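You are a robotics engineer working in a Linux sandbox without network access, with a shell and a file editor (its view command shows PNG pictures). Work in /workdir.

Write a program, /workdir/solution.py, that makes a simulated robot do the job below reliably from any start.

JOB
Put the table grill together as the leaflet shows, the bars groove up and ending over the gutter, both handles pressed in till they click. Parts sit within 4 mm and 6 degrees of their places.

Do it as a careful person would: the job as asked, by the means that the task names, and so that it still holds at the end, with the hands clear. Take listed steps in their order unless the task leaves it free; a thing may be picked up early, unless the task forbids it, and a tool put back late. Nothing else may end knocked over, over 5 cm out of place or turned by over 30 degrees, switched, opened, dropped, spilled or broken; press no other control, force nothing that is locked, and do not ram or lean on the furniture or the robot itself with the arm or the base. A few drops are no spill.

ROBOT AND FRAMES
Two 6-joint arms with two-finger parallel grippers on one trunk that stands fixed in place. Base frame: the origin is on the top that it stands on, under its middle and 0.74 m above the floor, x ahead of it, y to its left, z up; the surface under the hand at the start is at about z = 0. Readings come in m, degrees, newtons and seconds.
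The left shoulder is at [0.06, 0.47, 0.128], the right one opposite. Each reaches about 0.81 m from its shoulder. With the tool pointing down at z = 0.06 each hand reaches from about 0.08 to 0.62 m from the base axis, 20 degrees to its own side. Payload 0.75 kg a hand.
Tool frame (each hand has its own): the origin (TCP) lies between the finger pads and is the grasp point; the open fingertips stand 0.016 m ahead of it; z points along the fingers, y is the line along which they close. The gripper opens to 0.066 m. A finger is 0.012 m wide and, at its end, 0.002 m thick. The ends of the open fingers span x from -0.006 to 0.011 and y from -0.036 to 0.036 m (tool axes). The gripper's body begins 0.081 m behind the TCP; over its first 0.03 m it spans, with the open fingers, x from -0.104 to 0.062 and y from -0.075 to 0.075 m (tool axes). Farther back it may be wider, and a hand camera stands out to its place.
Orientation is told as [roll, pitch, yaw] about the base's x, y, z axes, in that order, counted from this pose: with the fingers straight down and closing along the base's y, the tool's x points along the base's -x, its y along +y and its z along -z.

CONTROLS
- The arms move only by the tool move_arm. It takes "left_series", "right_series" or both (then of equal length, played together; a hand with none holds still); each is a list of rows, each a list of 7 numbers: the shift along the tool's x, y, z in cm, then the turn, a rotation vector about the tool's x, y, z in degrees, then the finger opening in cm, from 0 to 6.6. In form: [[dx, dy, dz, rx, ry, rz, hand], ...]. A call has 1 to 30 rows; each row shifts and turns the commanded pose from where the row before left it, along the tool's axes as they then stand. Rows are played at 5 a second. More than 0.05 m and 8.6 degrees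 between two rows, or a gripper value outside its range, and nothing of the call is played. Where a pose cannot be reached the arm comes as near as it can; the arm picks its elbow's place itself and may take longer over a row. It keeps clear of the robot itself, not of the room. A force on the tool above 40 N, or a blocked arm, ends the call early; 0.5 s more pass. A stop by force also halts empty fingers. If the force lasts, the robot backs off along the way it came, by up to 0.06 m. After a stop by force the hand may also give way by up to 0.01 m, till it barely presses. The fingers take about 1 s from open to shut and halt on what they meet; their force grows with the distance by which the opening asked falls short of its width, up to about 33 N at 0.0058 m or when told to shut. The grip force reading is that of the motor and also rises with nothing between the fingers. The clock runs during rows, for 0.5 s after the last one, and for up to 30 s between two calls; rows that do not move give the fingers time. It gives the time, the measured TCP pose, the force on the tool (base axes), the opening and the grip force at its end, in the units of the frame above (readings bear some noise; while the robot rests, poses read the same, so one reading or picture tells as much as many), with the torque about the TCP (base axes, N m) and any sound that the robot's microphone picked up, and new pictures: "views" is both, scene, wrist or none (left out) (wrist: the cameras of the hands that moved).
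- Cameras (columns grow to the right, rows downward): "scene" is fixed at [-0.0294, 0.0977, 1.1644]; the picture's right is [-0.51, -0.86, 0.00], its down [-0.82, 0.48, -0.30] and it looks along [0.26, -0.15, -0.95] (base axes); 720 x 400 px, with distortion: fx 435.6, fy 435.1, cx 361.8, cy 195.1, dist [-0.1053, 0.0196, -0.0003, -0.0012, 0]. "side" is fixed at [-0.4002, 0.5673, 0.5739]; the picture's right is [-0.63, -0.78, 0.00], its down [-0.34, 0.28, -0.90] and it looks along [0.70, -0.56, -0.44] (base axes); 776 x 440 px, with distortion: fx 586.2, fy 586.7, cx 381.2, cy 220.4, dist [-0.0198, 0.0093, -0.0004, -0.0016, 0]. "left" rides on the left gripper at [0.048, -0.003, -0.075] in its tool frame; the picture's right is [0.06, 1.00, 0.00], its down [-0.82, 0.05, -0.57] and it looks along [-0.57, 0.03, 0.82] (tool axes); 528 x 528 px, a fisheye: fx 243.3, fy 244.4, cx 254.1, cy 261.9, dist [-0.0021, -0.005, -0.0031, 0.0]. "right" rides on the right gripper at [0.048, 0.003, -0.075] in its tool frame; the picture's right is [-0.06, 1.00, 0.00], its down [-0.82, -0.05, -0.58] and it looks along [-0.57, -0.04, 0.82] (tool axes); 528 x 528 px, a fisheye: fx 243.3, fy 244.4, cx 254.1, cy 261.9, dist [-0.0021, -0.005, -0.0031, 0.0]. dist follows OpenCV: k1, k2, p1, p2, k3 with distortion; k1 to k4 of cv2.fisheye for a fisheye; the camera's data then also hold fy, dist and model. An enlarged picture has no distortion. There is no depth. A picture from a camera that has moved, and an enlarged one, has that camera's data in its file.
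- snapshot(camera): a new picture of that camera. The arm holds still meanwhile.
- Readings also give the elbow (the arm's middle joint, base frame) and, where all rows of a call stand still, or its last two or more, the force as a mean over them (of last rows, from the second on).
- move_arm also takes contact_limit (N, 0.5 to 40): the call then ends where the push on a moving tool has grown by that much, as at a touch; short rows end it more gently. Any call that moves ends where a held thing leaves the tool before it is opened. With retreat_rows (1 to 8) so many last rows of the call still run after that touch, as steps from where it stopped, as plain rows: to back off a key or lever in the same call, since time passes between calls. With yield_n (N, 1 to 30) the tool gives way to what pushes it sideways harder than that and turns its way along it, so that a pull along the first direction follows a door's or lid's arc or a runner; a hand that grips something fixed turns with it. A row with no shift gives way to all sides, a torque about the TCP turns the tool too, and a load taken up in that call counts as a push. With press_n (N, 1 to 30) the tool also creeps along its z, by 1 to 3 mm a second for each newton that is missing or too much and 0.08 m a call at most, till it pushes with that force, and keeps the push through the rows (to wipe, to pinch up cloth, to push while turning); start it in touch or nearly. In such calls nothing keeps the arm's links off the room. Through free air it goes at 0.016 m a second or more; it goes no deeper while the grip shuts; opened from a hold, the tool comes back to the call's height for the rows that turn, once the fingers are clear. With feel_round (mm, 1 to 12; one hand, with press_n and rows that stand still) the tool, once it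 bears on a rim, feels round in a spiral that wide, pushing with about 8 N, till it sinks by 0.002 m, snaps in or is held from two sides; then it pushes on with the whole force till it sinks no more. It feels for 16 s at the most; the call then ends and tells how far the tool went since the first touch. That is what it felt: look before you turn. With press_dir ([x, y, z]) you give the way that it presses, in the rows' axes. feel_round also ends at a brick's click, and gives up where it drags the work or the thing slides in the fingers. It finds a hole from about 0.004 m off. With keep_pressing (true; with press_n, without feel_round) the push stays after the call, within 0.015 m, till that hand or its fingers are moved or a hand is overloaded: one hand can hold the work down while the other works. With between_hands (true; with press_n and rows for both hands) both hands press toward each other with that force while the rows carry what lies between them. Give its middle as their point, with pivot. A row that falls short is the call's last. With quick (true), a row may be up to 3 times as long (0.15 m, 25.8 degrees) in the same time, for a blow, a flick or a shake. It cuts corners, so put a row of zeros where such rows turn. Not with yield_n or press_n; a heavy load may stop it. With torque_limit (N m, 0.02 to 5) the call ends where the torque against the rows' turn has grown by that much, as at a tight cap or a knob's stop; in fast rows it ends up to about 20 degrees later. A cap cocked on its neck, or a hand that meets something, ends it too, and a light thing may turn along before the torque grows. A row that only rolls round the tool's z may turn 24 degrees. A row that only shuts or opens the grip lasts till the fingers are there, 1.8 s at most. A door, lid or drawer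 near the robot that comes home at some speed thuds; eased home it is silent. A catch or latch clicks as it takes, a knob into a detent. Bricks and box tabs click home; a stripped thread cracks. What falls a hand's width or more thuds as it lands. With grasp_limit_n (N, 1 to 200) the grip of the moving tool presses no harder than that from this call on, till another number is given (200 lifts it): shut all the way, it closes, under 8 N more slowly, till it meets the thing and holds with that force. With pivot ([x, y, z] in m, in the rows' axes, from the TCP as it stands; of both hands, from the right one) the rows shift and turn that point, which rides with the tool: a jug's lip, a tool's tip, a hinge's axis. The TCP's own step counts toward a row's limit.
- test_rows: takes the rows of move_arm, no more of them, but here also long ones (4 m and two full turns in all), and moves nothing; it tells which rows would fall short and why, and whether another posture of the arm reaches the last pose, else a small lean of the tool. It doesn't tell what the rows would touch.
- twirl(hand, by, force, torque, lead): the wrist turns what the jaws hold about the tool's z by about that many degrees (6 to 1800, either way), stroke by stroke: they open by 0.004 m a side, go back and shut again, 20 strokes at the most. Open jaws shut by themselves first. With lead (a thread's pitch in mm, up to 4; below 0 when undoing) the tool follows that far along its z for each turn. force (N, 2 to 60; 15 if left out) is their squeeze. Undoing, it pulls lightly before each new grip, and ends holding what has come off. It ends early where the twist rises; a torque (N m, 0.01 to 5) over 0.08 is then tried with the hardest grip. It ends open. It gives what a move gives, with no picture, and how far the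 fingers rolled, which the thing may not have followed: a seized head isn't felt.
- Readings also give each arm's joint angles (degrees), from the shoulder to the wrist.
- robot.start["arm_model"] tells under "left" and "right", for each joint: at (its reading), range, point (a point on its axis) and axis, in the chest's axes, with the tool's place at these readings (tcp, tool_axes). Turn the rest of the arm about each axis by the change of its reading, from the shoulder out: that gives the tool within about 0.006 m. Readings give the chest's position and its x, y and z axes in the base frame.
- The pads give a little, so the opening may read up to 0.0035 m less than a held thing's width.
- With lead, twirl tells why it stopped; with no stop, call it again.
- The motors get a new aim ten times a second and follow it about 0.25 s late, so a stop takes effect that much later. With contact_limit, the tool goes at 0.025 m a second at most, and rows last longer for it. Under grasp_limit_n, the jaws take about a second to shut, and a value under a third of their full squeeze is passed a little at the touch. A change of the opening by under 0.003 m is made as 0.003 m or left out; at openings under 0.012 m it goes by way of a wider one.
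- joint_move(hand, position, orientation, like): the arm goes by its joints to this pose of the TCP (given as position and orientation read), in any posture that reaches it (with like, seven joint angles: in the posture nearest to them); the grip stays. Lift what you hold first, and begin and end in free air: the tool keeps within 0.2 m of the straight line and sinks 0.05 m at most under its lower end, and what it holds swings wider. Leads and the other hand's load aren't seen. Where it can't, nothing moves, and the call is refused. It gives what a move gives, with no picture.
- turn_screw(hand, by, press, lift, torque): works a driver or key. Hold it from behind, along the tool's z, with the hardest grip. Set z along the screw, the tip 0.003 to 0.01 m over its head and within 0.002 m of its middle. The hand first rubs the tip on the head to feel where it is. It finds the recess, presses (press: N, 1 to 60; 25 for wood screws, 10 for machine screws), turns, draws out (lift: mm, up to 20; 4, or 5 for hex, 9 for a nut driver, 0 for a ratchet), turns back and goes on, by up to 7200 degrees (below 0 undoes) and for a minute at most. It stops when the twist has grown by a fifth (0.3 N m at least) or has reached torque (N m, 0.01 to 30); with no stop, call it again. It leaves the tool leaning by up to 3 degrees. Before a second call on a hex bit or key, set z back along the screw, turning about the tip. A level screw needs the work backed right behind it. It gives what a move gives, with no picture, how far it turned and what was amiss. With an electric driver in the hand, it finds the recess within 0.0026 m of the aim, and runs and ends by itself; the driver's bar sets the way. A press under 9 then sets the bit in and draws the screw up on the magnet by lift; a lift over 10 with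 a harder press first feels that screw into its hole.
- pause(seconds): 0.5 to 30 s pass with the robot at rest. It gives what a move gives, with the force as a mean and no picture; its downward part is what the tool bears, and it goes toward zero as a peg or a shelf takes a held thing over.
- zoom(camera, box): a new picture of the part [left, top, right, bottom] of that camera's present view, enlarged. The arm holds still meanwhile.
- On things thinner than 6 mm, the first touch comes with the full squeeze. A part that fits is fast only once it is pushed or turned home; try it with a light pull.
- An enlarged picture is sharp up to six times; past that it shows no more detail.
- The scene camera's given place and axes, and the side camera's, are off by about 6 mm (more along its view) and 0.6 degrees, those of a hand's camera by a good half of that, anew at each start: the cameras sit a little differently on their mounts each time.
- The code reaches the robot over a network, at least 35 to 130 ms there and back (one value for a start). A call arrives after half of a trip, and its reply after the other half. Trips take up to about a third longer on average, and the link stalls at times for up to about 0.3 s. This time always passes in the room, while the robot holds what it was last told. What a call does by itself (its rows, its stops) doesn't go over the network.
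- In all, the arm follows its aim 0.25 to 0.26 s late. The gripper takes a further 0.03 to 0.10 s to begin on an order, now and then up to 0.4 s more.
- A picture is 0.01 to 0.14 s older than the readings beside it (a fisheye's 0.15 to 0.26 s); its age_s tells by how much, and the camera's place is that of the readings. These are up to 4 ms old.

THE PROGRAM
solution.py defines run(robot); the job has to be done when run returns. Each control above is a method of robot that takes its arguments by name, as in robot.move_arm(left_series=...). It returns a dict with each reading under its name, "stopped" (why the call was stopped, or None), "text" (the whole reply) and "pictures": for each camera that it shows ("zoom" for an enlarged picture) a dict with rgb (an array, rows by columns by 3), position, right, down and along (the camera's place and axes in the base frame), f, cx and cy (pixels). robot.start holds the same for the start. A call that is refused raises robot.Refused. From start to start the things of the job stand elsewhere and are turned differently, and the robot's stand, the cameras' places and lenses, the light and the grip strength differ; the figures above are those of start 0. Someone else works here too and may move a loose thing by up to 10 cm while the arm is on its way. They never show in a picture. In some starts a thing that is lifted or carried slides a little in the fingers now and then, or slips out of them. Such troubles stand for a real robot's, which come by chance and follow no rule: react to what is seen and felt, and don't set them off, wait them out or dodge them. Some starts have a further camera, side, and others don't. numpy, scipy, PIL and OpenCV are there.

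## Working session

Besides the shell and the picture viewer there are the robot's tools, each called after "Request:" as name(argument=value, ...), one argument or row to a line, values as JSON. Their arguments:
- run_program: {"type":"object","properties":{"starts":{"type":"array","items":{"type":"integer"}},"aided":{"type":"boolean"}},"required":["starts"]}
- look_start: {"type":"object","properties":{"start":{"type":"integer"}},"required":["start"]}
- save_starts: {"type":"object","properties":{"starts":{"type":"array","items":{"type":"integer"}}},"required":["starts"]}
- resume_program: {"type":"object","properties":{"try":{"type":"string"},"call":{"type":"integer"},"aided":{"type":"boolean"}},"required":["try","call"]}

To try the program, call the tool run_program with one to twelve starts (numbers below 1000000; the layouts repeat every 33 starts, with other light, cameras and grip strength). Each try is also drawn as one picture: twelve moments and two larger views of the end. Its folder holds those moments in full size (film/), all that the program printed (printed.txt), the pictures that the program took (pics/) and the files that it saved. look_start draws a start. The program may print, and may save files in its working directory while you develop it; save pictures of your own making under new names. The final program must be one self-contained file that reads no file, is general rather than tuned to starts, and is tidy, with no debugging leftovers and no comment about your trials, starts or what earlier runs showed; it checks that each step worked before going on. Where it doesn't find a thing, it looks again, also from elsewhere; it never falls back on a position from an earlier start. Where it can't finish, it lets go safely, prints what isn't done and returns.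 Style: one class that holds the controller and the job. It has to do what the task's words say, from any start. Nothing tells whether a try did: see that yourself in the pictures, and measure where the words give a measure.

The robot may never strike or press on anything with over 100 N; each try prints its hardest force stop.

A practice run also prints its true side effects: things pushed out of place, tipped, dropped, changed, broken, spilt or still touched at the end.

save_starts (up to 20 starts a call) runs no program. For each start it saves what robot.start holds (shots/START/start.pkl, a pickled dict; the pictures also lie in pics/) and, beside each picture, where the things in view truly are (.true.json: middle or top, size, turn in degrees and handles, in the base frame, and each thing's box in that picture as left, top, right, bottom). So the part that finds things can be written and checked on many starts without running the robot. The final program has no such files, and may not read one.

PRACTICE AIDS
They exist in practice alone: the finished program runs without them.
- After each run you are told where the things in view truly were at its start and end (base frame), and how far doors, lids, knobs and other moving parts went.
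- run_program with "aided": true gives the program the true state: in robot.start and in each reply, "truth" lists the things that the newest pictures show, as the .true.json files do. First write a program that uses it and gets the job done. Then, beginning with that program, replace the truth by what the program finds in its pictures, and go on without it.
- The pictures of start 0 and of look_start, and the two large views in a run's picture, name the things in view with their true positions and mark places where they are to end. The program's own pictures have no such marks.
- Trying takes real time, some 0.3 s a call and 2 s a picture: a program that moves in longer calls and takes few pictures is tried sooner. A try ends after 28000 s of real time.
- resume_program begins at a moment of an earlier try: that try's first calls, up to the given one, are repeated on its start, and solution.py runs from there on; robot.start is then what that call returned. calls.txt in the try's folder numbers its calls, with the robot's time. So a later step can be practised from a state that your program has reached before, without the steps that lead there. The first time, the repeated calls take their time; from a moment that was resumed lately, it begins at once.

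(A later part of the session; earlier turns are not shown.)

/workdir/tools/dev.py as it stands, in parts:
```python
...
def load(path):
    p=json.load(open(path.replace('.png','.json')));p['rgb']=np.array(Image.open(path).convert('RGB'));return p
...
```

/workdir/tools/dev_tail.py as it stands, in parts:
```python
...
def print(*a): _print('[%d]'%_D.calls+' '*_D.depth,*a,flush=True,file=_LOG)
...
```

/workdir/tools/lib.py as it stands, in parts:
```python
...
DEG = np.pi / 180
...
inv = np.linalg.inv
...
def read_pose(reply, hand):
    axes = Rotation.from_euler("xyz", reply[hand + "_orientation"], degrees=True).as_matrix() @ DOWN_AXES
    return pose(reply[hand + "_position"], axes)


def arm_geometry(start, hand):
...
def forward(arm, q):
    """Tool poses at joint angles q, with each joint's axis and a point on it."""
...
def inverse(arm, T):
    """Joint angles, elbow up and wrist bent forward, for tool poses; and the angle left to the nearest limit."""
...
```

```bash
cd /workdir; sed -n '2,200p' runs/014_start0/dev.txt | cut -c1-250
```

```text
[53] calibrate  [array([-1. ,  0.4, -0.1,  3.9, -0.2, -2.1]), array([-0.4,  0.4,  0. ,  2.1, -0.4,  2.4])]saved t=117 real 113
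[53] pick brick 1
[57]    fit refit/brick n=2 sup 0.90/0.87/0.90 firm 0.85 cnt 124 d [-0.2 -0.  -0.7] [ 0.7 -0.1  0. ] truth-fit [-1.2 -1.7  1. ]  others [np.float64(0.88), np.float64(0.9)]
[57]  plan_pick brick brick 1 right cost 2.3 at [ 0.  0. 23.] z [ 0. -0. -1.]
[60]    fit reach_for/brick n=1 sup 0.94/0.91 firm 0.87 cnt 50 d [ 0.1  0.  -0.3] [ 0.2 -0.5  0.1] truth-fit [-1.1 -1.7  1.3]  others 
[63]  close_on right brick gap 49.6
[64] install right brick 1
[69]    fit weigh_up/brick n=2 sup 0.80/0.89/0.72 firm 0.77 cnt 104 d [-0.5 -0.3  0.8] [-0.1  0.3 -0.1] truth-fit [-0.8 -0.1  0.5]  others [np.float64(0.8), np.float64(0.8)]
[88]  lower -0.002 [ 0.7  1.1 -0.4]
[89]  slid [ 0.7  1.5 -0.4]
[95]    fit verify/brick n=2 sup 0.97/0.92/0.94 firm 0.91 cnt 80 d [-0.8  0.2 -0.6] [-1.   0.2 -0.1] truth-fit [-1.  -1.4  0.6]  others 
[95]  verify brick 1 brick off seat [-0.8  0.3 -0.6] [-0.9  0.3 -0.1]
[95] build_in brick 1 saved t=213 real 214
[95] pick brick 2
[103]    fit refit/brick n=2 sup 0.85/0.91/0.75 firm 0.77 cnt 122 d [-0.1  0.3  1.1] [-0.7 -0.2  0.2] truth-fit [-0.9 -1.8 -0.1]  others [np.float64(0.93), np.float64(0.85)]
[103]  plan_pick brick brick 2 right cost 16.1 at [25.1 -0.  23.1] z [-0.6  0.  -0.8]
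[106]    fit reach_for/brick n=1 sup 0.90/0.87 firm 0.84 cnt 49 d [ 0.4 -0.3 -1.1] [ 0.1  0.4 -0.3] truth-fit [-1.3 -1.5  1. ]  others 
[113]  close_on right brick gap 49.6
[114] hand_over right 
[120]    fit weigh_up/brick n=2 sup 0.85/0.86/0.80 firm 0.77 cnt 99 d [-0.5 -1.1 -0.7] [-0.7  0.3  1.8] truth-fit [-1.7 -1.9 -0.4]  others [np.float64(0.85), np.float64(0.85)]
[123]    fit reach_for/brick n=1 sup 0.85/0.83 firm 0.71 cnt 43 d [-0.6 -0.5  0.9] [ 0.  -0.1 -0.2] truth-fit [-1.3 -0.5 -0.3]  others 
[132]  close_on left brick gap 49.8
[135] install left brick 2
[142]    fit weigh_up/brick n=2 sup 0.85/0.80/0.85 firm 0.74 cnt 98 d [0.3 1.9 0.3] [-1.8 -0.1  0. ] truth-fit [ 0.1 -2.5  0.4]  others [np.float64(0.83), np.float64(0.85)]
[142]  TROUBLE out of reach ['install', 'glide']
[142] recover 
[142] hand_over left 
[149]    fit weigh_up/brick n=2 sup 0.87/0.77/0.90 firm 0.83 cnt 102 d [-0.4  0.4 -0.8] [ 0.2 -0.  -0.5] truth-fit [-2.  -2.1  0.2]  others [np.float64(0.87), np.float64(0.87)]
[152]    fit reach_for/brick n=1 sup 0.88/0.86 firm 0.83 cnt 50 d [-0.5 -0.3 -1.1] [-0.  -0.1  0. ] truth-fit [-2.1 -3.2 -1.2]  others 
[155]  TROUBLE the hand is held back ['settle']
[155] recover 
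[157] hand_over left 
[163]    fit weigh_up/brick n=2 sup 0.86/0.80/0.86 firm 0.84 cnt 93 d [ 3.6 -0.7 -1.7] [0.6 0.2 0.3] truth-fit [-3.  -1.2 -1.3]  others [np.float64(0.85), np.float64(0.86)]
[166]    fit reach_for/brick n=1 sup 0.91/0.88 firm 0.82 cnt 50 d [-1.2 -0.1 -1.3] [-0.4 -0.2 -0.3] truth-fit [-2.2 -3.  -1.3]  others 
[170]  TROUBLE the hand is held back ['settle']
[170] recover 
[172] END sim 363 real 377
```

```bash
cd /workdir
python3 - <<'E'
import sys,pickle;sys.path.insert(0,'tools')
from lib import *
np.set_printoptions(precision=2,suppress=True,linewidth=200,sign=' ')
start,log,pics=pickle.load(open('runs/010_start0/log.pkl','rb'))
arm=arm_geometry(start,'right')
C=read_pose(start,'right');prev=inverse(arm,C)[0]
for n,(tag,q0,path,aims,q1,T) in enumerate(log):
    P=forward(arm,aims)[0];C=C@inv(P[0])@P[-1];qc=inverse(arm,C)[0]
    if 15<=n<46: print('%-4s'%tag[0],' | '.join('%6.2f %6.2f %5.2f'%(np.clip((qc-prev)[j]/DEG,-99,99),np.clip((q1-q0)[j]/DEG,-99,99),(qc-q1)[j]/DEG) for j in range(6)))
    prev=qc
E
```

```text
go    -5.12  -4.47 -0.39 |  14.29  14.30  0.51 | -23.53 -22.45 -0.67 |  12.85  12.30  0.32 |   6.87   6.56  0.04 |   8.56   8.94  0.10
fix   -0.13  -0.23 -0.29 |  -1.21   0.05 -0.75 |  -0.40  -0.81 -0.26 |   0.25   0.27  0.30 |   0.03   0.46 -0.40 |  -0.60  -0.18 -0.32
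fix    0.50   0.02  0.19 |  -0.15  -0.04 -0.86 |   0.70  -0.05  0.49 |  -0.03   0.02  0.25 |  -0.42  -0.40 -0.41 |  -0.14  -0.05 -0.41
fix    0.08   0.06  0.21 |  -0.11  -0.00 -0.96 |   0.43   0.42  0.50 |  -0.28   0.01 -0.04 |  -0.02  -0.42 -0.00 |  -0.09  -0.03 -0.47
fix    0.02  -0.01  0.24 |  -0.11  -0.10 -0.97 |   0.01   0.21  0.30 |  -0.05  -0.19  0.10 |   0.41   0.47 -0.06 |  -0.06  -0.14 -0.40
fix    0.03   0.09  0.19 |  -0.01  -0.09 -0.89 |  -0.70   0.08 -0.48 |   0.30   0.15  0.25 |  -0.30  -0.25 -0.11 |   0.60   0.08  0.11
fix   -0.50   0.01 -0.32 |   1.21   0.04  0.28 |  -0.30  -0.36 -0.41 |  -0.01   0.02  0.22 |   0.31   0.43 -0.23 |  -0.01  -0.02  0.13
fix   -0.07  -0.20 -0.19 |   0.04   0.11  0.21 |   0.70  -0.03  0.31 |  -0.29  -0.01 -0.05 |  -0.30  -0.10 -0.44 |   0.01   0.09  0.05
fix    0.50   0.02  0.29 |  -1.21  -0.02 -0.99 |   0.14   0.10  0.35 |  -0.02  -0.05 -0.02 |  -0.16  -0.46 -0.13 |  -0.60  -0.08 -0.47
down   0.11   0.17  0.23 |  -0.04  -0.18 -0.84 |   0.57   0.54  0.38 |   0.06  -0.01  0.05 |  -0.54  -0.46 -0.21 |  -0.12  -0.00 -0.58
down  -0.05   0.04  0.14 |   1.23  -0.02  0.41 |   0.55   0.60  0.33 |   0.28   0.00  0.34 |  -0.54  -0.76  0.01 |  -0.22  -0.17 -0.63
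down  -0.44  -0.02 -0.29 |   0.21   0.09  0.53 |   0.53   0.38  0.48 |   0.12   0.11  0.35 |  -0.42  -0.20 -0.21 |  -0.17  -0.42 -0.37
down  -0.08  -0.17 -0.20 |   0.14   0.12  0.54 |   0.66   0.91  0.23 |   0.03   0.26  0.12 |  -0.54  -0.72 -0.04 |   0.48   0.08  0.03
down   0.50   0.11  0.19 |   0.05   0.32  0.27 |   0.52   0.04  0.71 |  -0.27  -0.35  0.20 |  -0.54  -0.09 -0.49 |  -0.66  -0.04 -0.60
down  -0.02  -0.02  0.19 |  -1.16   0.00 -0.89 |   0.75   0.85  0.61 |   0.33   0.25  0.29 |  -0.75  -0.86 -0.38 |  -0.15  -0.22 -0.53
go    -7.85  -7.39 -0.27 | -15.24 -15.76 -0.37 |  17.10  17.69  0.03 |  -4.69  -4.41  0.01 |   6.78   6.17  0.23 | -30.03 -30.06 -0.50
fix    0.51  -0.00  0.24 |   1.19   0.20  0.63 |  -0.69  -0.03 -0.63 |  -0.04   0.07 -0.10 |   0.43   0.50  0.16 |   0.61  -0.01  0.12
fix    0.10   0.04  0.30 |   0.26   0.50  0.39 |  -0.62  -0.77 -0.48 |  -0.10  -0.03 -0.18 |  -0.30   0.04 -0.18 |   0.17   0.07  0.22
fix    0.06   0.03  0.33 |  -1.20  -0.27 -0.54 |   0.71   0.06  0.17 |  -0.08  -0.01 -0.25 |  -0.11  -0.32  0.02 |   0.09  -0.05  0.37
fix    0.03   0.05  0.31 |   1.20  -0.02  0.69 |   0.08   0.17  0.08 |  -0.07  -0.07 -0.25 |   0.30   0.03  0.30 |   0.15   0.04  0.48
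fix   -0.02   0.04  0.25 |   0.06   0.38  0.37 |  -0.70  -0.01 -0.62 |  -0.00  -0.14 -0.11 |   0.18   0.48 -0.01 |   0.11   0.42  0.17
fix   -0.47   0.02 -0.25 |  -1.20  -0.30 -0.54 |  -0.08  -0.11 -0.58 |   0.30   0.10  0.09 |  -0.31  -0.37  0.05 |  -0.60  -0.35 -0.08
fix   -0.08  -0.18 -0.15 |  -0.03  -0.06 -0.50 |   0.70  -0.01  0.13 |   0.04   0.28 -0.15 |   0.30   0.18  0.18 |   0.60   0.01  0.51
fix    0.50   0.08  0.27 |   1.20   0.02  0.68 |   0.04   0.06  0.11 |  -0.30  -0.29 -0.15 |  -0.30  -0.27  0.14 |   0.03   0.58 -0.04
down   0.02   0.10  0.20 |   0.08   0.18  0.58 |   0.50   0.30  0.31 |   0.31  -0.02  0.18 |  -0.55  -0.34 -0.07 |  -0.67  -0.36 -0.35
down  -0.50  -0.02 -0.29 |  -0.03   0.02  0.52 |   0.66   0.51  0.46 |   0.09   0.02  0.25 |  -0.61  -0.49 -0.19 |  -0.33  -0.38 -0.31
down  -0.06   0.02 -0.37 |   0.02   0.11  0.44 |   0.63   0.57  0.52 |   0.09   0.01  0.33 |  -0.67  -0.69 -0.17 |  -0.02   0.03 -0.36
down  -0.08  -0.30 -0.14 |  -0.01   0.03  0.40 |   0.54   0.88  0.18 |   0.09   0.57 -0.16 |  -0.55  -0.86  0.14 |  -0.13  -0.48 -0.01
down   0.50   0.00  0.36 |   0.05   0.06  0.39 |   0.47   0.55  0.10 |  -0.47  -0.25 -0.37 |  -0.52  -0.51  0.13 |   0.53   0.05  0.46
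down   0.22   0.24  0.34 |   0.36   0.26  0.50 |   0.04   0.11  0.03 |  -0.21  -0.35 -0.23 |  -0.55  -0.32 -0.10 |   0.15   0.24  0.38
go    24.86  24.98  0.21 |  12.92  13.24  0.18 | -21.65 -21.27 -0.35 |  -2.87  -3.36  0.26 |   0.20   0.34 -0.24 | -10.29  -9.33 -0.59
```

```bash
cd /workdir && wc -l src/*.py tools/*.py
```

```text
   327 src/a_geom.py
    81 src/b_parts.py
   154 src/c_arm.py
   249 src/d_find.py
    96 src/e_steps.py
   668 src/f_job.py
    15 tools/build.py
    54 tools/collect.py
    38 tools/dev.py
   106 tools/dev_tail.py
    10 tools/ed.py
    40 tools/fitdims.py
    20 tools/layouts.py
  1585 tools/lib.py
    52 tools/mock.py
   110 tools/models0.py
    12 tools/mont.py
    33 tools/t_survey.py
     3 tools/truth.py
  3653 total
```

```bash
cd /workdir && cat src/f_job.py
```

```text
# ---------------------------------------------------------------- the controller and the job

FRICTION = np.array([0.25, 0.6, 0.35, 0.15, 0.15, 0.3]) * DEG
CAMERA_NOISE = spread(0.4, 0.12)
WIDE_OPEN = 0.066
STAND_OFF = 0.055
TABLE = (np.array([0.03, -0.68]), np.array([0.78, 0.72]))
HAND_OVER, PUT_DOWN = 6.0, 18.0


class Trouble(Exception):
    """Something did not go as planned."""


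class Lost(Trouble):
    """A thing is not where it was thought to be."""


def backed(T, distance=STAND_OFF):
    return T @ pose([0, 0, -distance])


def raised(T, height):
    return pose(UP * height) @ T


class GrillBuilder:
    """Finds the parts, calibrates both arms on the firebox and builds the grill step by step."""

    def __init__(self, robot):
        self.robot, self.rng = robot, np.random.default_rng(0)
        self.hands = [self.make_hand("left", 0), self.make_hand("right", 18)]
        self.furniture = [(POST, np.eye(4))] + [(FOOT, pose(h.arm.shoulder * [1, 1, 0])) for h in self.hands]
        self.things, self.placed, self.firebox = [], {}, None
        self.scene_error = np.eye(4)
        deviations = np.r_[np.array([1.2, 1.2, 1.2, 3, 3, 3]) * DEG, [4 * MM] * 3, [0.6 * DEG] * 3,
                           [4 * MM] * 3, [0.7 * DEG] * 3]
        self.covariance = np.diag(np.r_[deviations, deviations, [1e-5] * 6] ** 2)

    def make_hand(self, name, first):
        start = self.robot.start
        arm, T, lens = arm_geometry(start, name), read_pose(start, name), make_view(start["pictures"][name])
        return Record(name=name, arm=arm, lens=lens, q=inverse(arm, T)[0], lag=np.zeros(6), opening=WIDE_OPEN,
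                      gap=WIDE_OPEN, load=None, hold=None, width=0.0, offsets=np.zeros(6), base=np.eye(4),
                      mount=inv(T) @ lens.T, eye=inv(T) @ lens.T, span=slice(first, first + 18), side=np.sign(arm.shoulder[1]))

    def other(self, hand):
        return self.hands[hand is self.hands[0]]

    # ------------------------------------------------------------ where everything is

    def tool(self, hand, q=None):
        return hand.base @ forward(hand.arm, hand.q if q is None else q)[0]

    def joints_for(self, hand, T):
        return inverse(hand.arm, inv(hand.base) @ T)

    def note(self, reply):
        for hand in self.hands:
            hand.q = inverse(hand.arm, read_pose(reply, hand.name))[0] + hand.offsets
            hand.gap = reply[hand.name + "_finger_gap"]
            if hand.load:
                hand.load.T = self.tool(hand) @ hand.hold
        return reply

    def solids(self, *without, kinds=SHAPES):
        return [(SHAPES[t.kind], t.T) for t in self.things if t.kind in kinds and not any(t is w for w in without)]

    def arm_solids(self, hand, q=None):
        q = hand.q if q is None else q
        return gripper_solids(self.tool(hand, q), hand.gap) + link_solids(hand.arm, q)

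    def room(self, hand, q, *without):
        """How far the arm and its load stay from everything else, at each of the joint angles q."""
        T, other = self.tool(hand, q), self.other(hand)
        spheres = [gripper_spheres(T, max(hand.gap, hand.opening)), forearm_spheres(hand.arm, q)]
        if hand.load:
            spheres.append(shape_spheres(SHAPES[hand.load.kind], T @ hand.hold))
        spheres = np.concatenate(spheres, -2)
        solids = self.solids(hand.load, *without) + self.furniture + self.arm_solids(other)
        return np.minimum(clearance(spheres, solids), height_of(spheres))

    # ------------------------------------------------------------ moving

    def play(self, hand, path, still=0, pressing=False, **options):
        """Runs through joint angles, aiming past each by the joints' friction."""
        q, lag = hand.q, np.clip(hand.lag, -FRICTION, FRICTION)
        aims = [q + hand.lag]
        for target in path:
            lag = np.where(np.abs(target - q) > 0.06 * DEG, 0.75 * np.sign(target - q) * FRICTION, lag)
            aims.append(target + lag)
            q = target
        poses = forward(hand.arm, np.array(aims + aims[-1:] * still) - hand.offsets)[0]
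        rows = [[*(100 * D[:3, 3]), *(turn_of(D[:3, :3]) / DEG), 100 * hand.opening]
                for D in inv(poses[:-1]) @ poses[1:]]
        reply = self.note(self.robot.move_arm(**{hand.name + "_series": np.array(rows).tolist()}, **options))
        hand.lag = aims[-1] - hand.q if pressing else np.clip(aims[-1] - hand.q, -FRICTION, FRICTION)
        if reply["stopped"]:
            hand.lag = np.zeros(6)
            if hand.load and "force" not in reply["stopped"]:
                hand.load = None
                raise Lost(reply["stopped"])
            raise Trouble(reply["stopped"])
        return reply

    def follow(self, hand, corners, stride, **options):
        """Goes along a line through joint angles, easing in and out, with rows no longer than stride."""
        dense = np.vstack([np.linspace(a, b, 12, endpoint=False) for a, b in zip([hand.q, *corners], corners)]
                          + [corners[-1]])
        T = forward(hand.arm, dense)[0]
        swing = norm(np.diff(T[:, :3, :3], axis=0), axis=(1, 2)) / np.sqrt(2)
        length = np.maximum(norm(np.diff(T[:, :3, 3], axis=0), axis=1), 0.28 * swing)
        length = np.r_[0, np.cumsum(length + 1e-9)]
        calls = int(length[-1] / (22 * stride)) + 1
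        for k in range(calls):
            count = int(length[-1] / calls / stride) + 2
            paces = np.minimum(np.minimum(np.arange(1, count + 3), np.arange(count + 2, 0, -1)), 3)
            marks = (k + np.cumsum(paces) / paces.sum()) * length[-1] / calls
            self.play(hand, np.column_stack([np.interp(marks, length, angles) for angles in dense.T]), **options)

    def glide(self, hand, T, stride=0.012, **options):
        """Goes straight to the tool pose T."""
        start = self.tool(hand)
        twist = twist_between(start, T)
        q, slack = self.joints_for(hand, np.array([nudged(start, twist * u) for u in np.linspace(0.2, 1, 5)]))
        if slack.min() < -6 * DEG:
            raise Trouble("out of reach")
        self.follow(hand, q, stride, **options)

    def settle(self, hand, T, tolerance=0.6 * MM, tries=5):
        """Corrects what the soft joints left over, sideways more finely than along the fingers."""
        pushed = np.zeros(3)
        for _ in range(tries):
            miss = twist_between(self.tool(hand), T)
            pushed += miss[:3]
            if norm(miss[:2]) < tolerance and abs(miss[2]) < 1.6 * tolerance and norm(miss[3:]) < 10 * tolerance:
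                break
            if norm(pushed) > 0.014:
                raise Trouble("the hand is held back")
            self.play(hand, [hand.q + 0.8 * (self.joints_for(hand, T)[0] - hand.q)])

    def route(self, hand, goal):
        """Corners of a way to the joint angles `goal` that keeps clear of everything."""
        first, last = np.minimum(self.room(hand, np.array([hand.q, goal])), 0.03) - 0.004
        lifts = [np.array([0, -a, 0, 0, 0.4 * a, 0]) for a in (0.12, 0.3)]
        ways = [[]] + [[hand.q + a, goal + b] for a in [0, *lifts] for b in [0, *lifts]][1:]
        for _ in range(80):
            detour = (hand.q + goal) / 2 + lifts[1] + self.rng.normal(0, [0.35, 0.25, 0.3, 0.5, 0.4, 0.6])
            ways.append([hand.q + lifts[0] * self.rng.integers(2), detour, goal + lifts[0] * self.rng.integers(2)])
        for way in ways:
            corners = np.array([hand.q, *way, goal])
            path = np.vstack([np.linspace(a, b, int(np.abs(b - a).max() / 0.05) + 3) for a, b in zip(corners, corners[1:])])
            T = self.tool(hand, path)
            again, slack = self.joints_for(hand, T)
            if slack.min() < min(slack[0], slack[-1], 0) - DEG or np.abs(again - path).max() > 0.01:
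                continue
            gone = np.r_[0, np.cumsum(norm(np.diff(T[:, :3, 3], axis=0), axis=1))]
            need = np.minimum(np.minimum(first + 0.2 * gone, last + 0.2 * (gone[-1] - gone)), 0.028)
            if all((self.room(hand, path[part]) >= need[part]).all() for part in (slice(2, None, 5), slice(None))):
                return corners[1:]
        raise Trouble("no free way")

    def travel(self, hand, T, still=0):
        self.follow(hand, self.route(hand, self.joints_for(hand, T)[0]), 0.028 if hand.load else 0.034, still=still)

    def retire(self, hand, out_of_sight=False):
        """Takes the arm out of the other's way, or right out of the scene camera's view of the table."""
        place, yaw = ((-0.02, 0.8, 0.25), 100) if out_of_sight else ((0.33, 0.5, 0.3), 0)
        T = pose(np.array(place) * [1, hand.side, 1], about(2, hand.side * yaw * DEG) @ DOWN_AXES)
        if norm((self.tool(hand) - T)[:3, 3]) > 0.03:
            self.travel(hand, T)

    def open_to(self, hand, opening):
        hand.opening = float(np.clip(opening, 0.012, WIDE_OPEN))
        if abs(hand.gap - hand.opening) > 0.002:
            self.play(hand, [], still=2)

    # ------------------------------------------------------------ looking

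    def sight(self, hand, view, q, subject):
        """What a picture from this hand's camera at q can show of the subject."""
        blockers = gripper_solids(self.tool(hand, q), hand.gap) + self.arm_solids(self.other(hand))
        solids = [(shape, T) for shape, T in self.solids(subject) if norm((T - subject.T)[:2, 3]) < 0.3]
        return Record(view=view, camera=self.tool(hand, q) @ hand.eye, doubt=None, blockers=blockers + solids)

    def sensitivity(self, hand, q):
        """How the firebox's apparent pose, seen at q, hangs on the calibration; and that pose's covariance."""
        T, axes, points = forward(hand.arm, q)
        camera, spot = hand.base @ T @ hand.eye, self.firebox.T[:3, 3]
        H, from_camera = np.zeros((6, 42)), lever(spot - camera[:3, 3])
        H[:, 36:] = np.eye(6)
        H[:, hand.span] = -np.hstack([np.vstack([np.cross(axes, spot - points).T, axes.T]),
                                      lever(spot - hand.arm.shoulder), from_camera @ np.kron(np.eye(2), T[:3, :3])])
        return H, H @ self.covariance @ H.T + from_camera @ CAMERA_NOISE @ from_camera.T

    def loosen_firebox(self, shift_mm, turn_deg):
        self.covariance[36:, 36:] += spread((shift_mm, shift_mm, 0), (0, 0, turn_deg))

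    def anchor(self, hand, view):
        """Improves the calibration by the firebox in a new picture. Gives the camera's pose, or None."""
        H, S = self.sensitivity(hand, hand.q)
        sight = self.sight(hand, view, hand.q, self.firebox)
        doubt = np.sqrt(np.trace(S[:3, :3]))
        fit = fit_pose([sight], SHAPES["firebox"], self.firebox.T, S, tries=300 if doubt > 0.006 else 32)
        if fit.count < 60 or fit.support < 0.45:
            return None
        gain = self.covariance @ H.T @ inv(S)
        change = gain @ twist_between(self.firebox.T, fit.T)
        self.covariance -= gain @ (S - inv(inv(S) + fit.information)) @ gain.T
        self.firebox.T = nudged(self.firebox.T, change[36:])
        for thing in self.placed.values():
            thing.T = self.firebox.T @ thing.within
        for each in self.hands:
            joints, base, eye = change[each.span].reshape(3, 6)
            each.offsets, each.q, each.eye = each.offsets + joints, each.q + joints, nudged(each.eye, eye)
            each.base = nudged(pose(each.arm.shoulder), base) @ pose(-each.arm.shoulder) @ each.base
        return self.firebox.T @ inv(fit.T) @ sight.camera

    def look(self, hand, subject, closely=True):
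        """Takes a picture from where the hand is, enlarged if the subject is small in it."""
        view = make_view(self.robot.snapshot(camera=hand.name)["pictures"][hand.name])
        hand.q = inverse(hand.arm, view.T @ inv(hand.mount))[0] + hand.offsets
        camera = self.anchor(hand, view)
        sight = self.sight(hand, view, hand.q, subject)
        sight.anchored, sight.wide, sight.hand = camera is not None, view, hand
        sight.camera, sight.doubt = (camera, CAMERA_NOISE) if sight.anchored else (sight.camera, 6 * CAMERA_NOISE)
        points = apply(inv(sight.camera) @ subject.T, SHAPES[subject.kind].corners)
        pixels = project(view, points)
        size = max(np.ptp(pixels, axis=0).max() * 1.3, 0.2 * view.f[0] / norm(points.mean(0)))
        corners = (pixels.min(0) + pixels.max(0)) / 2 + np.array([[-0.5], [0.5]]) * size
        if closely and size < 300 and in_view(view, corners.mean(0), 90):
            area = np.clip(corners, 0, view.size).astype(int).ravel().tolist()
            sight.view = make_view(self.robot.zoom(camera=hand.name, box=area)["pictures"]["zoom"])
        return sight

    def telling(self, sight, subject):
        """What a sight would tell about the subject's pose, as an information matrix."""
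        mid, half = seen_pieces(sight, SHAPES[subject.kind], subject.T)
        if len(mid) < 8:
            return np.zeros((6, 6))
        *_, jacobian, weight = edge_motion(sight.view, sight.camera, mid, half, subject.T[:3, 3])
        from_camera = lever(subject.T[:3, 3] - sight.camera[:3, 3])
        edges = (jacobian.T * weight) @ jacobian / 6 + 1e-6 * np.eye(6)
        return inv(inv(edges) + from_camera @ CAMERA_NOISE @ from_camera.T)

    def go_and_look(self, hand, subject, earlier=(), distances=(0.16, 0.26), lowest=35, margin=0.03):
        """Goes to the free place from which a picture adds most to what is known of the subject, and takes it."""
        count, rng = 1500, self.rng
        far = rng.uniform(*distances, count) + 0.2 * (rng.random(count) < 0.3) * rng.random(count)
        aim = about(2, rng.uniform(0, 2 * np.pi, count)) @ about(1, np.arccos(rng.uniform(-1, -np.sin(lowest * DEG), count)))
        cameras = np.tile(np.eye(4), (count, 1, 1))
        cameras[:, :3, 3] = middle_of(subject.kind, subject.T) - far[:, None] * aim[..., 2]
        cameras[:, :3, :3] = aim @ about(2, rng.uniform(0, 2 * np.pi, count)) @ about(0, -rng.uniform(0.15, 0.5, count))
        q, slack = self.joints_for(hand, cameras @ inv(hand.eye))
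        cost = 0.35 * np.abs(q - hand.q).max(1) + 8 * np.maximum(far - distances[1], 0)
        order = [k for k in np.argsort(cost + 0.8 * rng.random(count)) if slack[k] > 3 * DEG][:90]
        order = [k for k, room in zip(order, self.room(hand, q[order]) if order else ()) if room > margin][:20]
        prior = inv(inv(spread(5, 5)) + sum(self.telling(sight, subject) for sight in earlier))
        merits = []
        for k in order:
            doubt = self.sensitivity(hand, q[k])[1] if subject is self.firebox else prior
            told = self.telling(self.sight(hand, hand.lens, q[k], subject), subject)
            merits.append(np.linalg.slogdet(np.eye(6) + doubt @ told)[1] / 2 - cost[k])
        for best in np.argsort(merits)[::-1][:4]:
            try:
                way = self.route(hand, q[order[best]])
            except Trouble:
                continue
            self.follow(hand, way, 0.034, still=2)
            return self.look(hand, subject, closely=subject is not self.firebox)
< truncated lines 271-400 >
....T @ grasps.T, grasps.width, self.solids(thing))

    def seating_costs(self, step, thing):
        """For each hand's name, the cost of building the part in with each grasp."""
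        grasps = grasps_of(step.kind)
        tools, widths = self.firebox.T @ step.loose @ grasps.T[:grasps.basic], grasps.width[:grasps.basic]
        return {hand.name: grasps.cost + np.tile(self.rate(hand, tools, widths, self.solids(thing), step.hover), grasps.copies)
                for hand in self.hands}

    def meeting(self, giver, kind, held, taken):
        """A pose in the air at which the giver, with grasp `held`, and the other hand, with `taken`, both reach the part."""
        count, taker = 3000, self.other(giver)
        parts = np.tile(np.eye(4), (count, 1, 1))
        parts[:, :3, :3] = Rotation.from_quat(self.rng.normal(size=(count, 4))).as_matrix()
        parts[:, :3, 3] = self.rng.uniform([0.18, -0.12, 0.24], [0.42, 0.12, 0.38], (count, 3))
        (q, a), (p, b) = self.joints_for(giver, parts @ held), self.joints_for(taker, parts @ taken)
        slack = np.min([a, b, self.joints_for(giver, backed(parts @ held))[1],
                        self.joints_for(taker, backed(parts @ taken))[1]], axis=0)
        upward = np.maximum((parts @ held)[:, 2, 2], 0) + np.maximum((parts @ taken)[:, 2, 2], 0)
        cost = 2 * upward - 3 * np.minimum(slack, 0.4) + 0.25 * (np.abs(q[:, 3:]).sum(1) + np.abs(p[:, 3:]).sum(1))
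        solids = self.solids(giver.load) + self.furniture
        for k in [k for k in np.argsort(cost) if slack[k] > 5 * DEG][:12]:
            tools = parts[k] @ np.array([held, backed(held), taken, backed(taken)])
            spheres, arms = gripper_spheres(tools, WIDE_OPEN), (forearm_spheres(giver.arm, q[k]), forearm_spheres(taker.arm, p[k]))
            part = shape_spheres(SHAPES[kind], parts[k])
            if (min(clearance(s, solids).min() for s in (spheres, part, *arms)) > 0.035
                    and clearance(np.vstack([*spheres[2:], arms[1], part]), link_solids(giver.arm, q[k])) > 0.02
                    and clearance(np.vstack([*spheres[:2], arms[0], part]), link_solids(taker.arm, p[k])) > 0.02):
                return parts[k]
        return None

    def relay(self, hand, kind, held, width, seating):
        """The cheapest hand-over from the grasp `held` that leads to the seat, at once or by handing back."""
        grasps, onward = grasps_of(kind), seating[self.other(hand).name]
        for _ in range(2):
            among = np.argsort(onward)[:min(np.isfinite(onward).sum(), 600)]
            if len(among):
                costs = HAND_OVER + onward[among] + crowding(kind, held, width, among)
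                for k in [k for k in np.argsort(costs) if np.isfinite(costs[k])][:5]:
                    place = self.meeting(hand, kind, held, grasps.T[among[k]])
                    if place is not None:
                        return Record(cost=costs[k], grasp=among[k], place=place)
            if "back" not in seating:
                seating["back"] = {}
            if hand.name not in seating["back"]:
                own, among = seating[hand.name], np.argsort(grasps.cost)[:900]
                back = np.full(len(own), np.inf)
                for k in [k for k in np.argsort(own[:grasps.basic]) if np.isfinite(own[k])][:24:3]:
                    back[among] = np.minimum(back[among], own[k] + crowding(kind, grasps.T[k], grasps.width[k], among))
                seating["back"][hand.name] = HAND_OVER + grasps.cost + back
            onward = seating["back"][hand.name]
        return None

    def plan_pick(self, thing, step, hands):
        """The hand and grasp with which a thing gets to its seat most easily."""
        grasps, seating, plans = grasps_of(step.kind), self.seating_costs(step, thing), []
        picking = [(hand, self.picking_costs(hand, thing)) for hand in hands]
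        for hand, costs in picking:
            direct = costs + seating[hand.name] - grasps.cost
            plans += [(direct.min(), hand, direct.argmin()), (costs.min() + PUT_DOWN, hand, costs.argmin())]
        for hand, costs in picking:
            order = np.argsort(costs)
            for k in order[np.unique(np.geomspace(1, max(np.isfinite(costs).sum(), 1), 14).astype(int)) - 1]:
                if step.kind != "cup" and costs[k] + HAND_OVER < min(plan[0] for plan in plans):
                    relay = self.relay(hand, step.kind, grasps.T[k], grasps.width[k], seating)
                    plans += [(costs[k] + relay.cost, hand, k)] if relay else []
        cost, hand, grasp = min(plans, key=lambda plan: plan[0])
        return Record(cost=cost, hand=hand, grasp=grasp)

    def choose(self, step):
        """The loose part that is easiest to build in, and a hand to measure it with."""
        built = list(self.placed.values())
        loose = [t for t in self.things if t.kind == step.kind and not any(t is b for b in built)]
        if not loose:
            raise Lost(f"no {step.kind} is to be seen")
        seating, grasps, options = self.seating_costs(step, loose[0]), grasps_of(step.kind), []
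        for thing, hand in itertools.product(loose, self.hands):
            costs = self.picking_costs(hand, thing)
            cost = min((costs + seating[hand.name] - grasps.cost).min(),
                       costs.min() + HAND_OVER + min(seating[self.other(hand).name].min(), 2 * HAND_OVER),
                       100 + norm(thing.T[:3, 3] - hand.arm.shoulder))
            astray = middle_of(thing.kind, thing.T)[2] > 0.03 and norm((thing.T - self.firebox.T)[:2, 3]) < 0.16
            options.append((cost + 3 * thing.failures - 200 * astray, thing, hand))
        return min(options, key=lambda option: option[0])[1:]

    def opening_for(self, T, width, solids):
        """The opening that leaves the fingers most room, between the part and what stands round it."""
        margins = np.array([3, 4, 5, 6, 8]) * MM
        room = clearance(gripper_spheres(np.tile(T, (len(margins), 1, 1)), width + 2 * margins), solids, 0.008)
        return width + 2 * margins[np.argmax(np.minimum(margins, room) + 0.1 * margins)]

    # ------------------------------------------------------------ handling

    def close_on(self, hand, thing, width):
        """Shuts the fingers and takes the thing as the hand's load, centred between them."""
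        hand.opening = 0.0
        self.play(hand, [], still=3)
        if not width - 0.0045 < hand.gap < width + 0.003:
            self.open_to(hand, width + 0.012)
            raise Trouble(f"the fingers did not close on the {thing.kind} as they should")
        hand.load, hand.width, hand.hold = thing, width, inv(self.tool(hand)) @ thing.T

    def let_go(self, hand, opening):
        hand.load = None
        hand.opening = float(np.clip(opening, 0.012, WIDE_OPEN))
        self.play(hand, [], still=3)
        self.glide(hand, backed(self.tool(hand)), 0.01, still=2)

    def reach_for(self, hand, thing, grasp, sights, solids):
        """Brings the open fingers round a thing, after a last look from close by."""
        grasps, shape = grasps_of(thing.kind), SHAPES[thing.kind]
        self.open_to(hand, self.opening_for(thing.T @ grasps.T[grasp], grasps.width[grasp], solids + [(shape, thing.T)]))
        self.travel(hand, backed(thing.T @ grasps.T[grasp]), still=2)
        sight = self.look(hand, thing, closely=False)
        fit = fit_pose([sight], shape, thing.T, spread(1.5, 1))
        if fit.count > 15 and fit.support < 0.4:
            raise Lost(f"the {thing.kind} has gone")
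        thing.T = fit.T
        T = thing.T @ grasps.T[grasp]
        self.glide(hand, backed(T, 0.024))
        self.settle(hand, backed(T, 0.024), 0.8 * MM)
        self.glide(hand, T, 0.005)
        self.settle(hand, T, 0.8 * MM, 2)

    def pick(self, step):
        """Takes up a part for this step, and gives the hand that holds it."""
        thing, hand = self.choose(step)
        thing.failures += 1
        sights = self.inspect(hand, thing)
        plan = self.plan_pick(thing, step, self.hands)
        if plan.hand is not hand and np.isfinite(plan.cost):
            hand = plan.hand
            sights = self.inspect(hand, thing)
            plan = self.plan_pick(thing, step, [hand])
        if not np.isfinite(plan.cost):
            raise Trouble(f"no hand gets at the {thing.kind}")
        self.reach_for(hand, thing, plan.grasp, sights, self.solids(thing))
        self.close_on(hand, thing, grasps_of(thing.kind).width[plan.grasp])
        self.glide(hand, raised(self.tool(hand), 0.05), 0.008)
        return hand

    def hand_over(self, giver, relay):
        taker, thing = self.other(giver), giver.load
        self.retire(taker)
        self.travel(giver, relay.place @ inv(giver.hold), still=2)
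        sights = self.weigh_up(giver, taker)
        self.reach_for(taker, thing, relay.grasp, sights, self.arm_solids(giver))
        self.close_on(taker, thing, grasps_of(thing.kind).width[relay.grasp])
        self.let_go(giver, giver.width + 0.012)
        self.retire(giver)
        return taker

    def lower(self, hand, goal, mouth, lead):
        """Lowers the load into its guides, `lead` to the side, feeling round for them where it lands on their rim."""
        T = shifted(goal @ inv(hand.hold), lead)
        self.glide(hand, raised(T, mouth + 0.004))
        self.settle(hand, raised(T, mouth + 0.004), 0.4 * MM, 8)
        for height in np.linspace(mouth, -0.002, int(mouth / 0.012) + 2)[1:]:
            self.glide(hand, raised(T, height), 0.003, pressing=True)
            print("lower", height, twist_between(T, self.tool(hand))[:3] * 1000)
            if (self.tool(hand) - T)[2, 3] > max(height, -0.001) + 0.003:
                down = (-self.tool(hand)[2, :3]).tolist()
                self.play(hand, [hand.q])
                self.play(hand, [], still=2, press_n=6, press_dir=down, feel_round=4)
                print("felt", twist_between(T, self.tool(hand))[:3] * 1000)
        if lead.any():
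            self.glide(hand, shifted(T, -1.8 * lead - 0.001 * UP), 0.002, pressing=True)
            print("slid", twist_between(T, self.tool(hand))[:3] * 1000)
        self.play(hand, [hand.q])

    def install(self, hand, step):
        thing, watcher = hand.load, self.other(hand)
        self.retire(watcher)
        self.travel(hand, raised(self.goal_for(hand, step)[0], step.hover) @ inv(hand.hold), still=2)
        self.loosen_firebox(1, 0.5)
        self.weigh_up(hand, watcher)
        goal, cost = self.goal_for(hand, step)
        self.glide(hand, raised(goal, step.hover) @ inv(hand.hold))
        self.lower(hand, goal, step.mouth, self.firebox.T[:3, :3] @ step.lead)
        self.let_go(hand, self.opening_for(self.tool(hand), hand.width, self.solids()))
        thing.T = self.firebox.T @ step.seat
        self.verify(step, thing)

    def verify(self, step, thing):
        self.loosen_firebox(1, 0.5)
        sights = [self.look(hand, thing) for hand in self.hands]
        fit = fit_pose(sights, SHAPES[thing.kind], self.firebox.T @ step.seat, spread(3, 3))
        thing.T = fit.T
        distance, angle = mismatch(thing.kind, thing.T, self.firebox.T @ step.seat)
        if fit.support < 0.4 or distance > 3 * MM or angle > 4 * DEG:
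            raise Trouble(f"the {thing.kind} does not sit right")
        thing.within = inv(self.firebox.T) @ thing.T
        self.placed[step.name] = thing

    def goal_for(self, hand, step):
        """The way round in which the hand best builds in its load as it now holds it, and the cost of that."""
        goals = self.firebox.T @ step.loose @ symmetries(step.kind)
        costs = self.rate(hand, goals @ inv(hand.hold), np.full(len(goals), hand.width), self.solids(hand.load), step.hover)
        return goals[costs.argmin()], costs.min()

    def put_down(self, hand, step=None):
        """Lays the load on a free spot of the table: for a step, on one from which the other hand can do it."""
        thing, count, taker = hand.load, 4000, self.other(hand)
        rests = np.array([rest_pose(thing.kind, *rest[:2]) for rest in RESTS[thing.kind][:1]])
        spots = np.tile(np.eye(4), (count, 1, 1))
        spots[:, :3, :3] = about(2, self.rng.uniform(0, 2 * np.pi, count))
        spots[:, :2, 3] = self.rng.uniform([0.1, -0.5], [0.55, 0.5], (count, 2))
        spots = spots @ rests[self.rng.integers(len(rests), size=count)]
        spots = spots[np.argsort(np.abs(spots[:, 1, 3]) + 0.3 * spots[:, 0, 3])]
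        spots = spots[self.joints_for(hand, spots @ inv(hand.hold))[1] > 5 * DEG][:600]
        solids = self.solids(thing)
        spots = spots[clearance(shape_spheres(SHAPES[thing.kind], spots), solids + self.furniture) > 0.025]
        costs = self.rate(hand, spots @ inv(hand.hold), np.full(len(spots), hand.width), solids)
        for spot in spots[costs < 2][:40:2]:
            thing.T = spot
            if not step or self.plan_pick(thing, step, [taker]).cost < PUT_DOWN:
                break
        else:
            raise Trouble(f"no place to put the {thing.kind} down")
        self.retire(taker)
        self.travel(hand, raised(spot, 0.05) @ inv(hand.hold))
        self.lower(hand, spot, 0.005, np.zeros(3))
        self.let_go(hand, self.opening_for(self.tool(hand), hand.width, self.solids()))
        thing.T, thing.failures = spot, 0

    def build_in(self, step):
        hand = next((hand for hand in self.hands if hand.load), None) or self.pick(step)
        for _ in range(4):
            if np.isfinite(self.goal_for(hand, step)[1]):
                return self.install(hand, step)
            relay = step.kind != "cup" and self.relay(hand, step.kind, inv(hand.hold), hand.width,
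                                                      self.seating_costs(step, hand.load))
            if relay:
                hand = self.hand_over(hand, relay)
            else:
                self.put_down(hand, step)
                hand = self.pick(step)
        raise Trouble(f"the {step.kind} does not get to its seat")

    def recover(self):
        """Takes the hands out of whatever they are near."""
        for hand in self.hands:
            if not hand.load and hand.opening == 0:
                self.open_to(hand, hand.width + 0.01)
            if self.room(hand, hand.q) < 0.02:
                T = self.tool(hand)
                self.glide(hand, raised(T, 0.05) if hand.load else backed(T), 0.008)

    def build(self):
        self.take_stock()
        self.calibrate()
        for step in STEPS:
            for _ in range(5):
                try:
                    self.build_in(step)
                    break
                except Trouble as trouble:
                    print(f"{step.name}: {trouble}")
                    self.recover()
                    if isinstance(trouble, Lost):
                        self.take_stock()
            else:
                return
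        for hand in self.hands:
            self.retire(hand)


def run(robot):
    GrillBuilder(robot).build()
```

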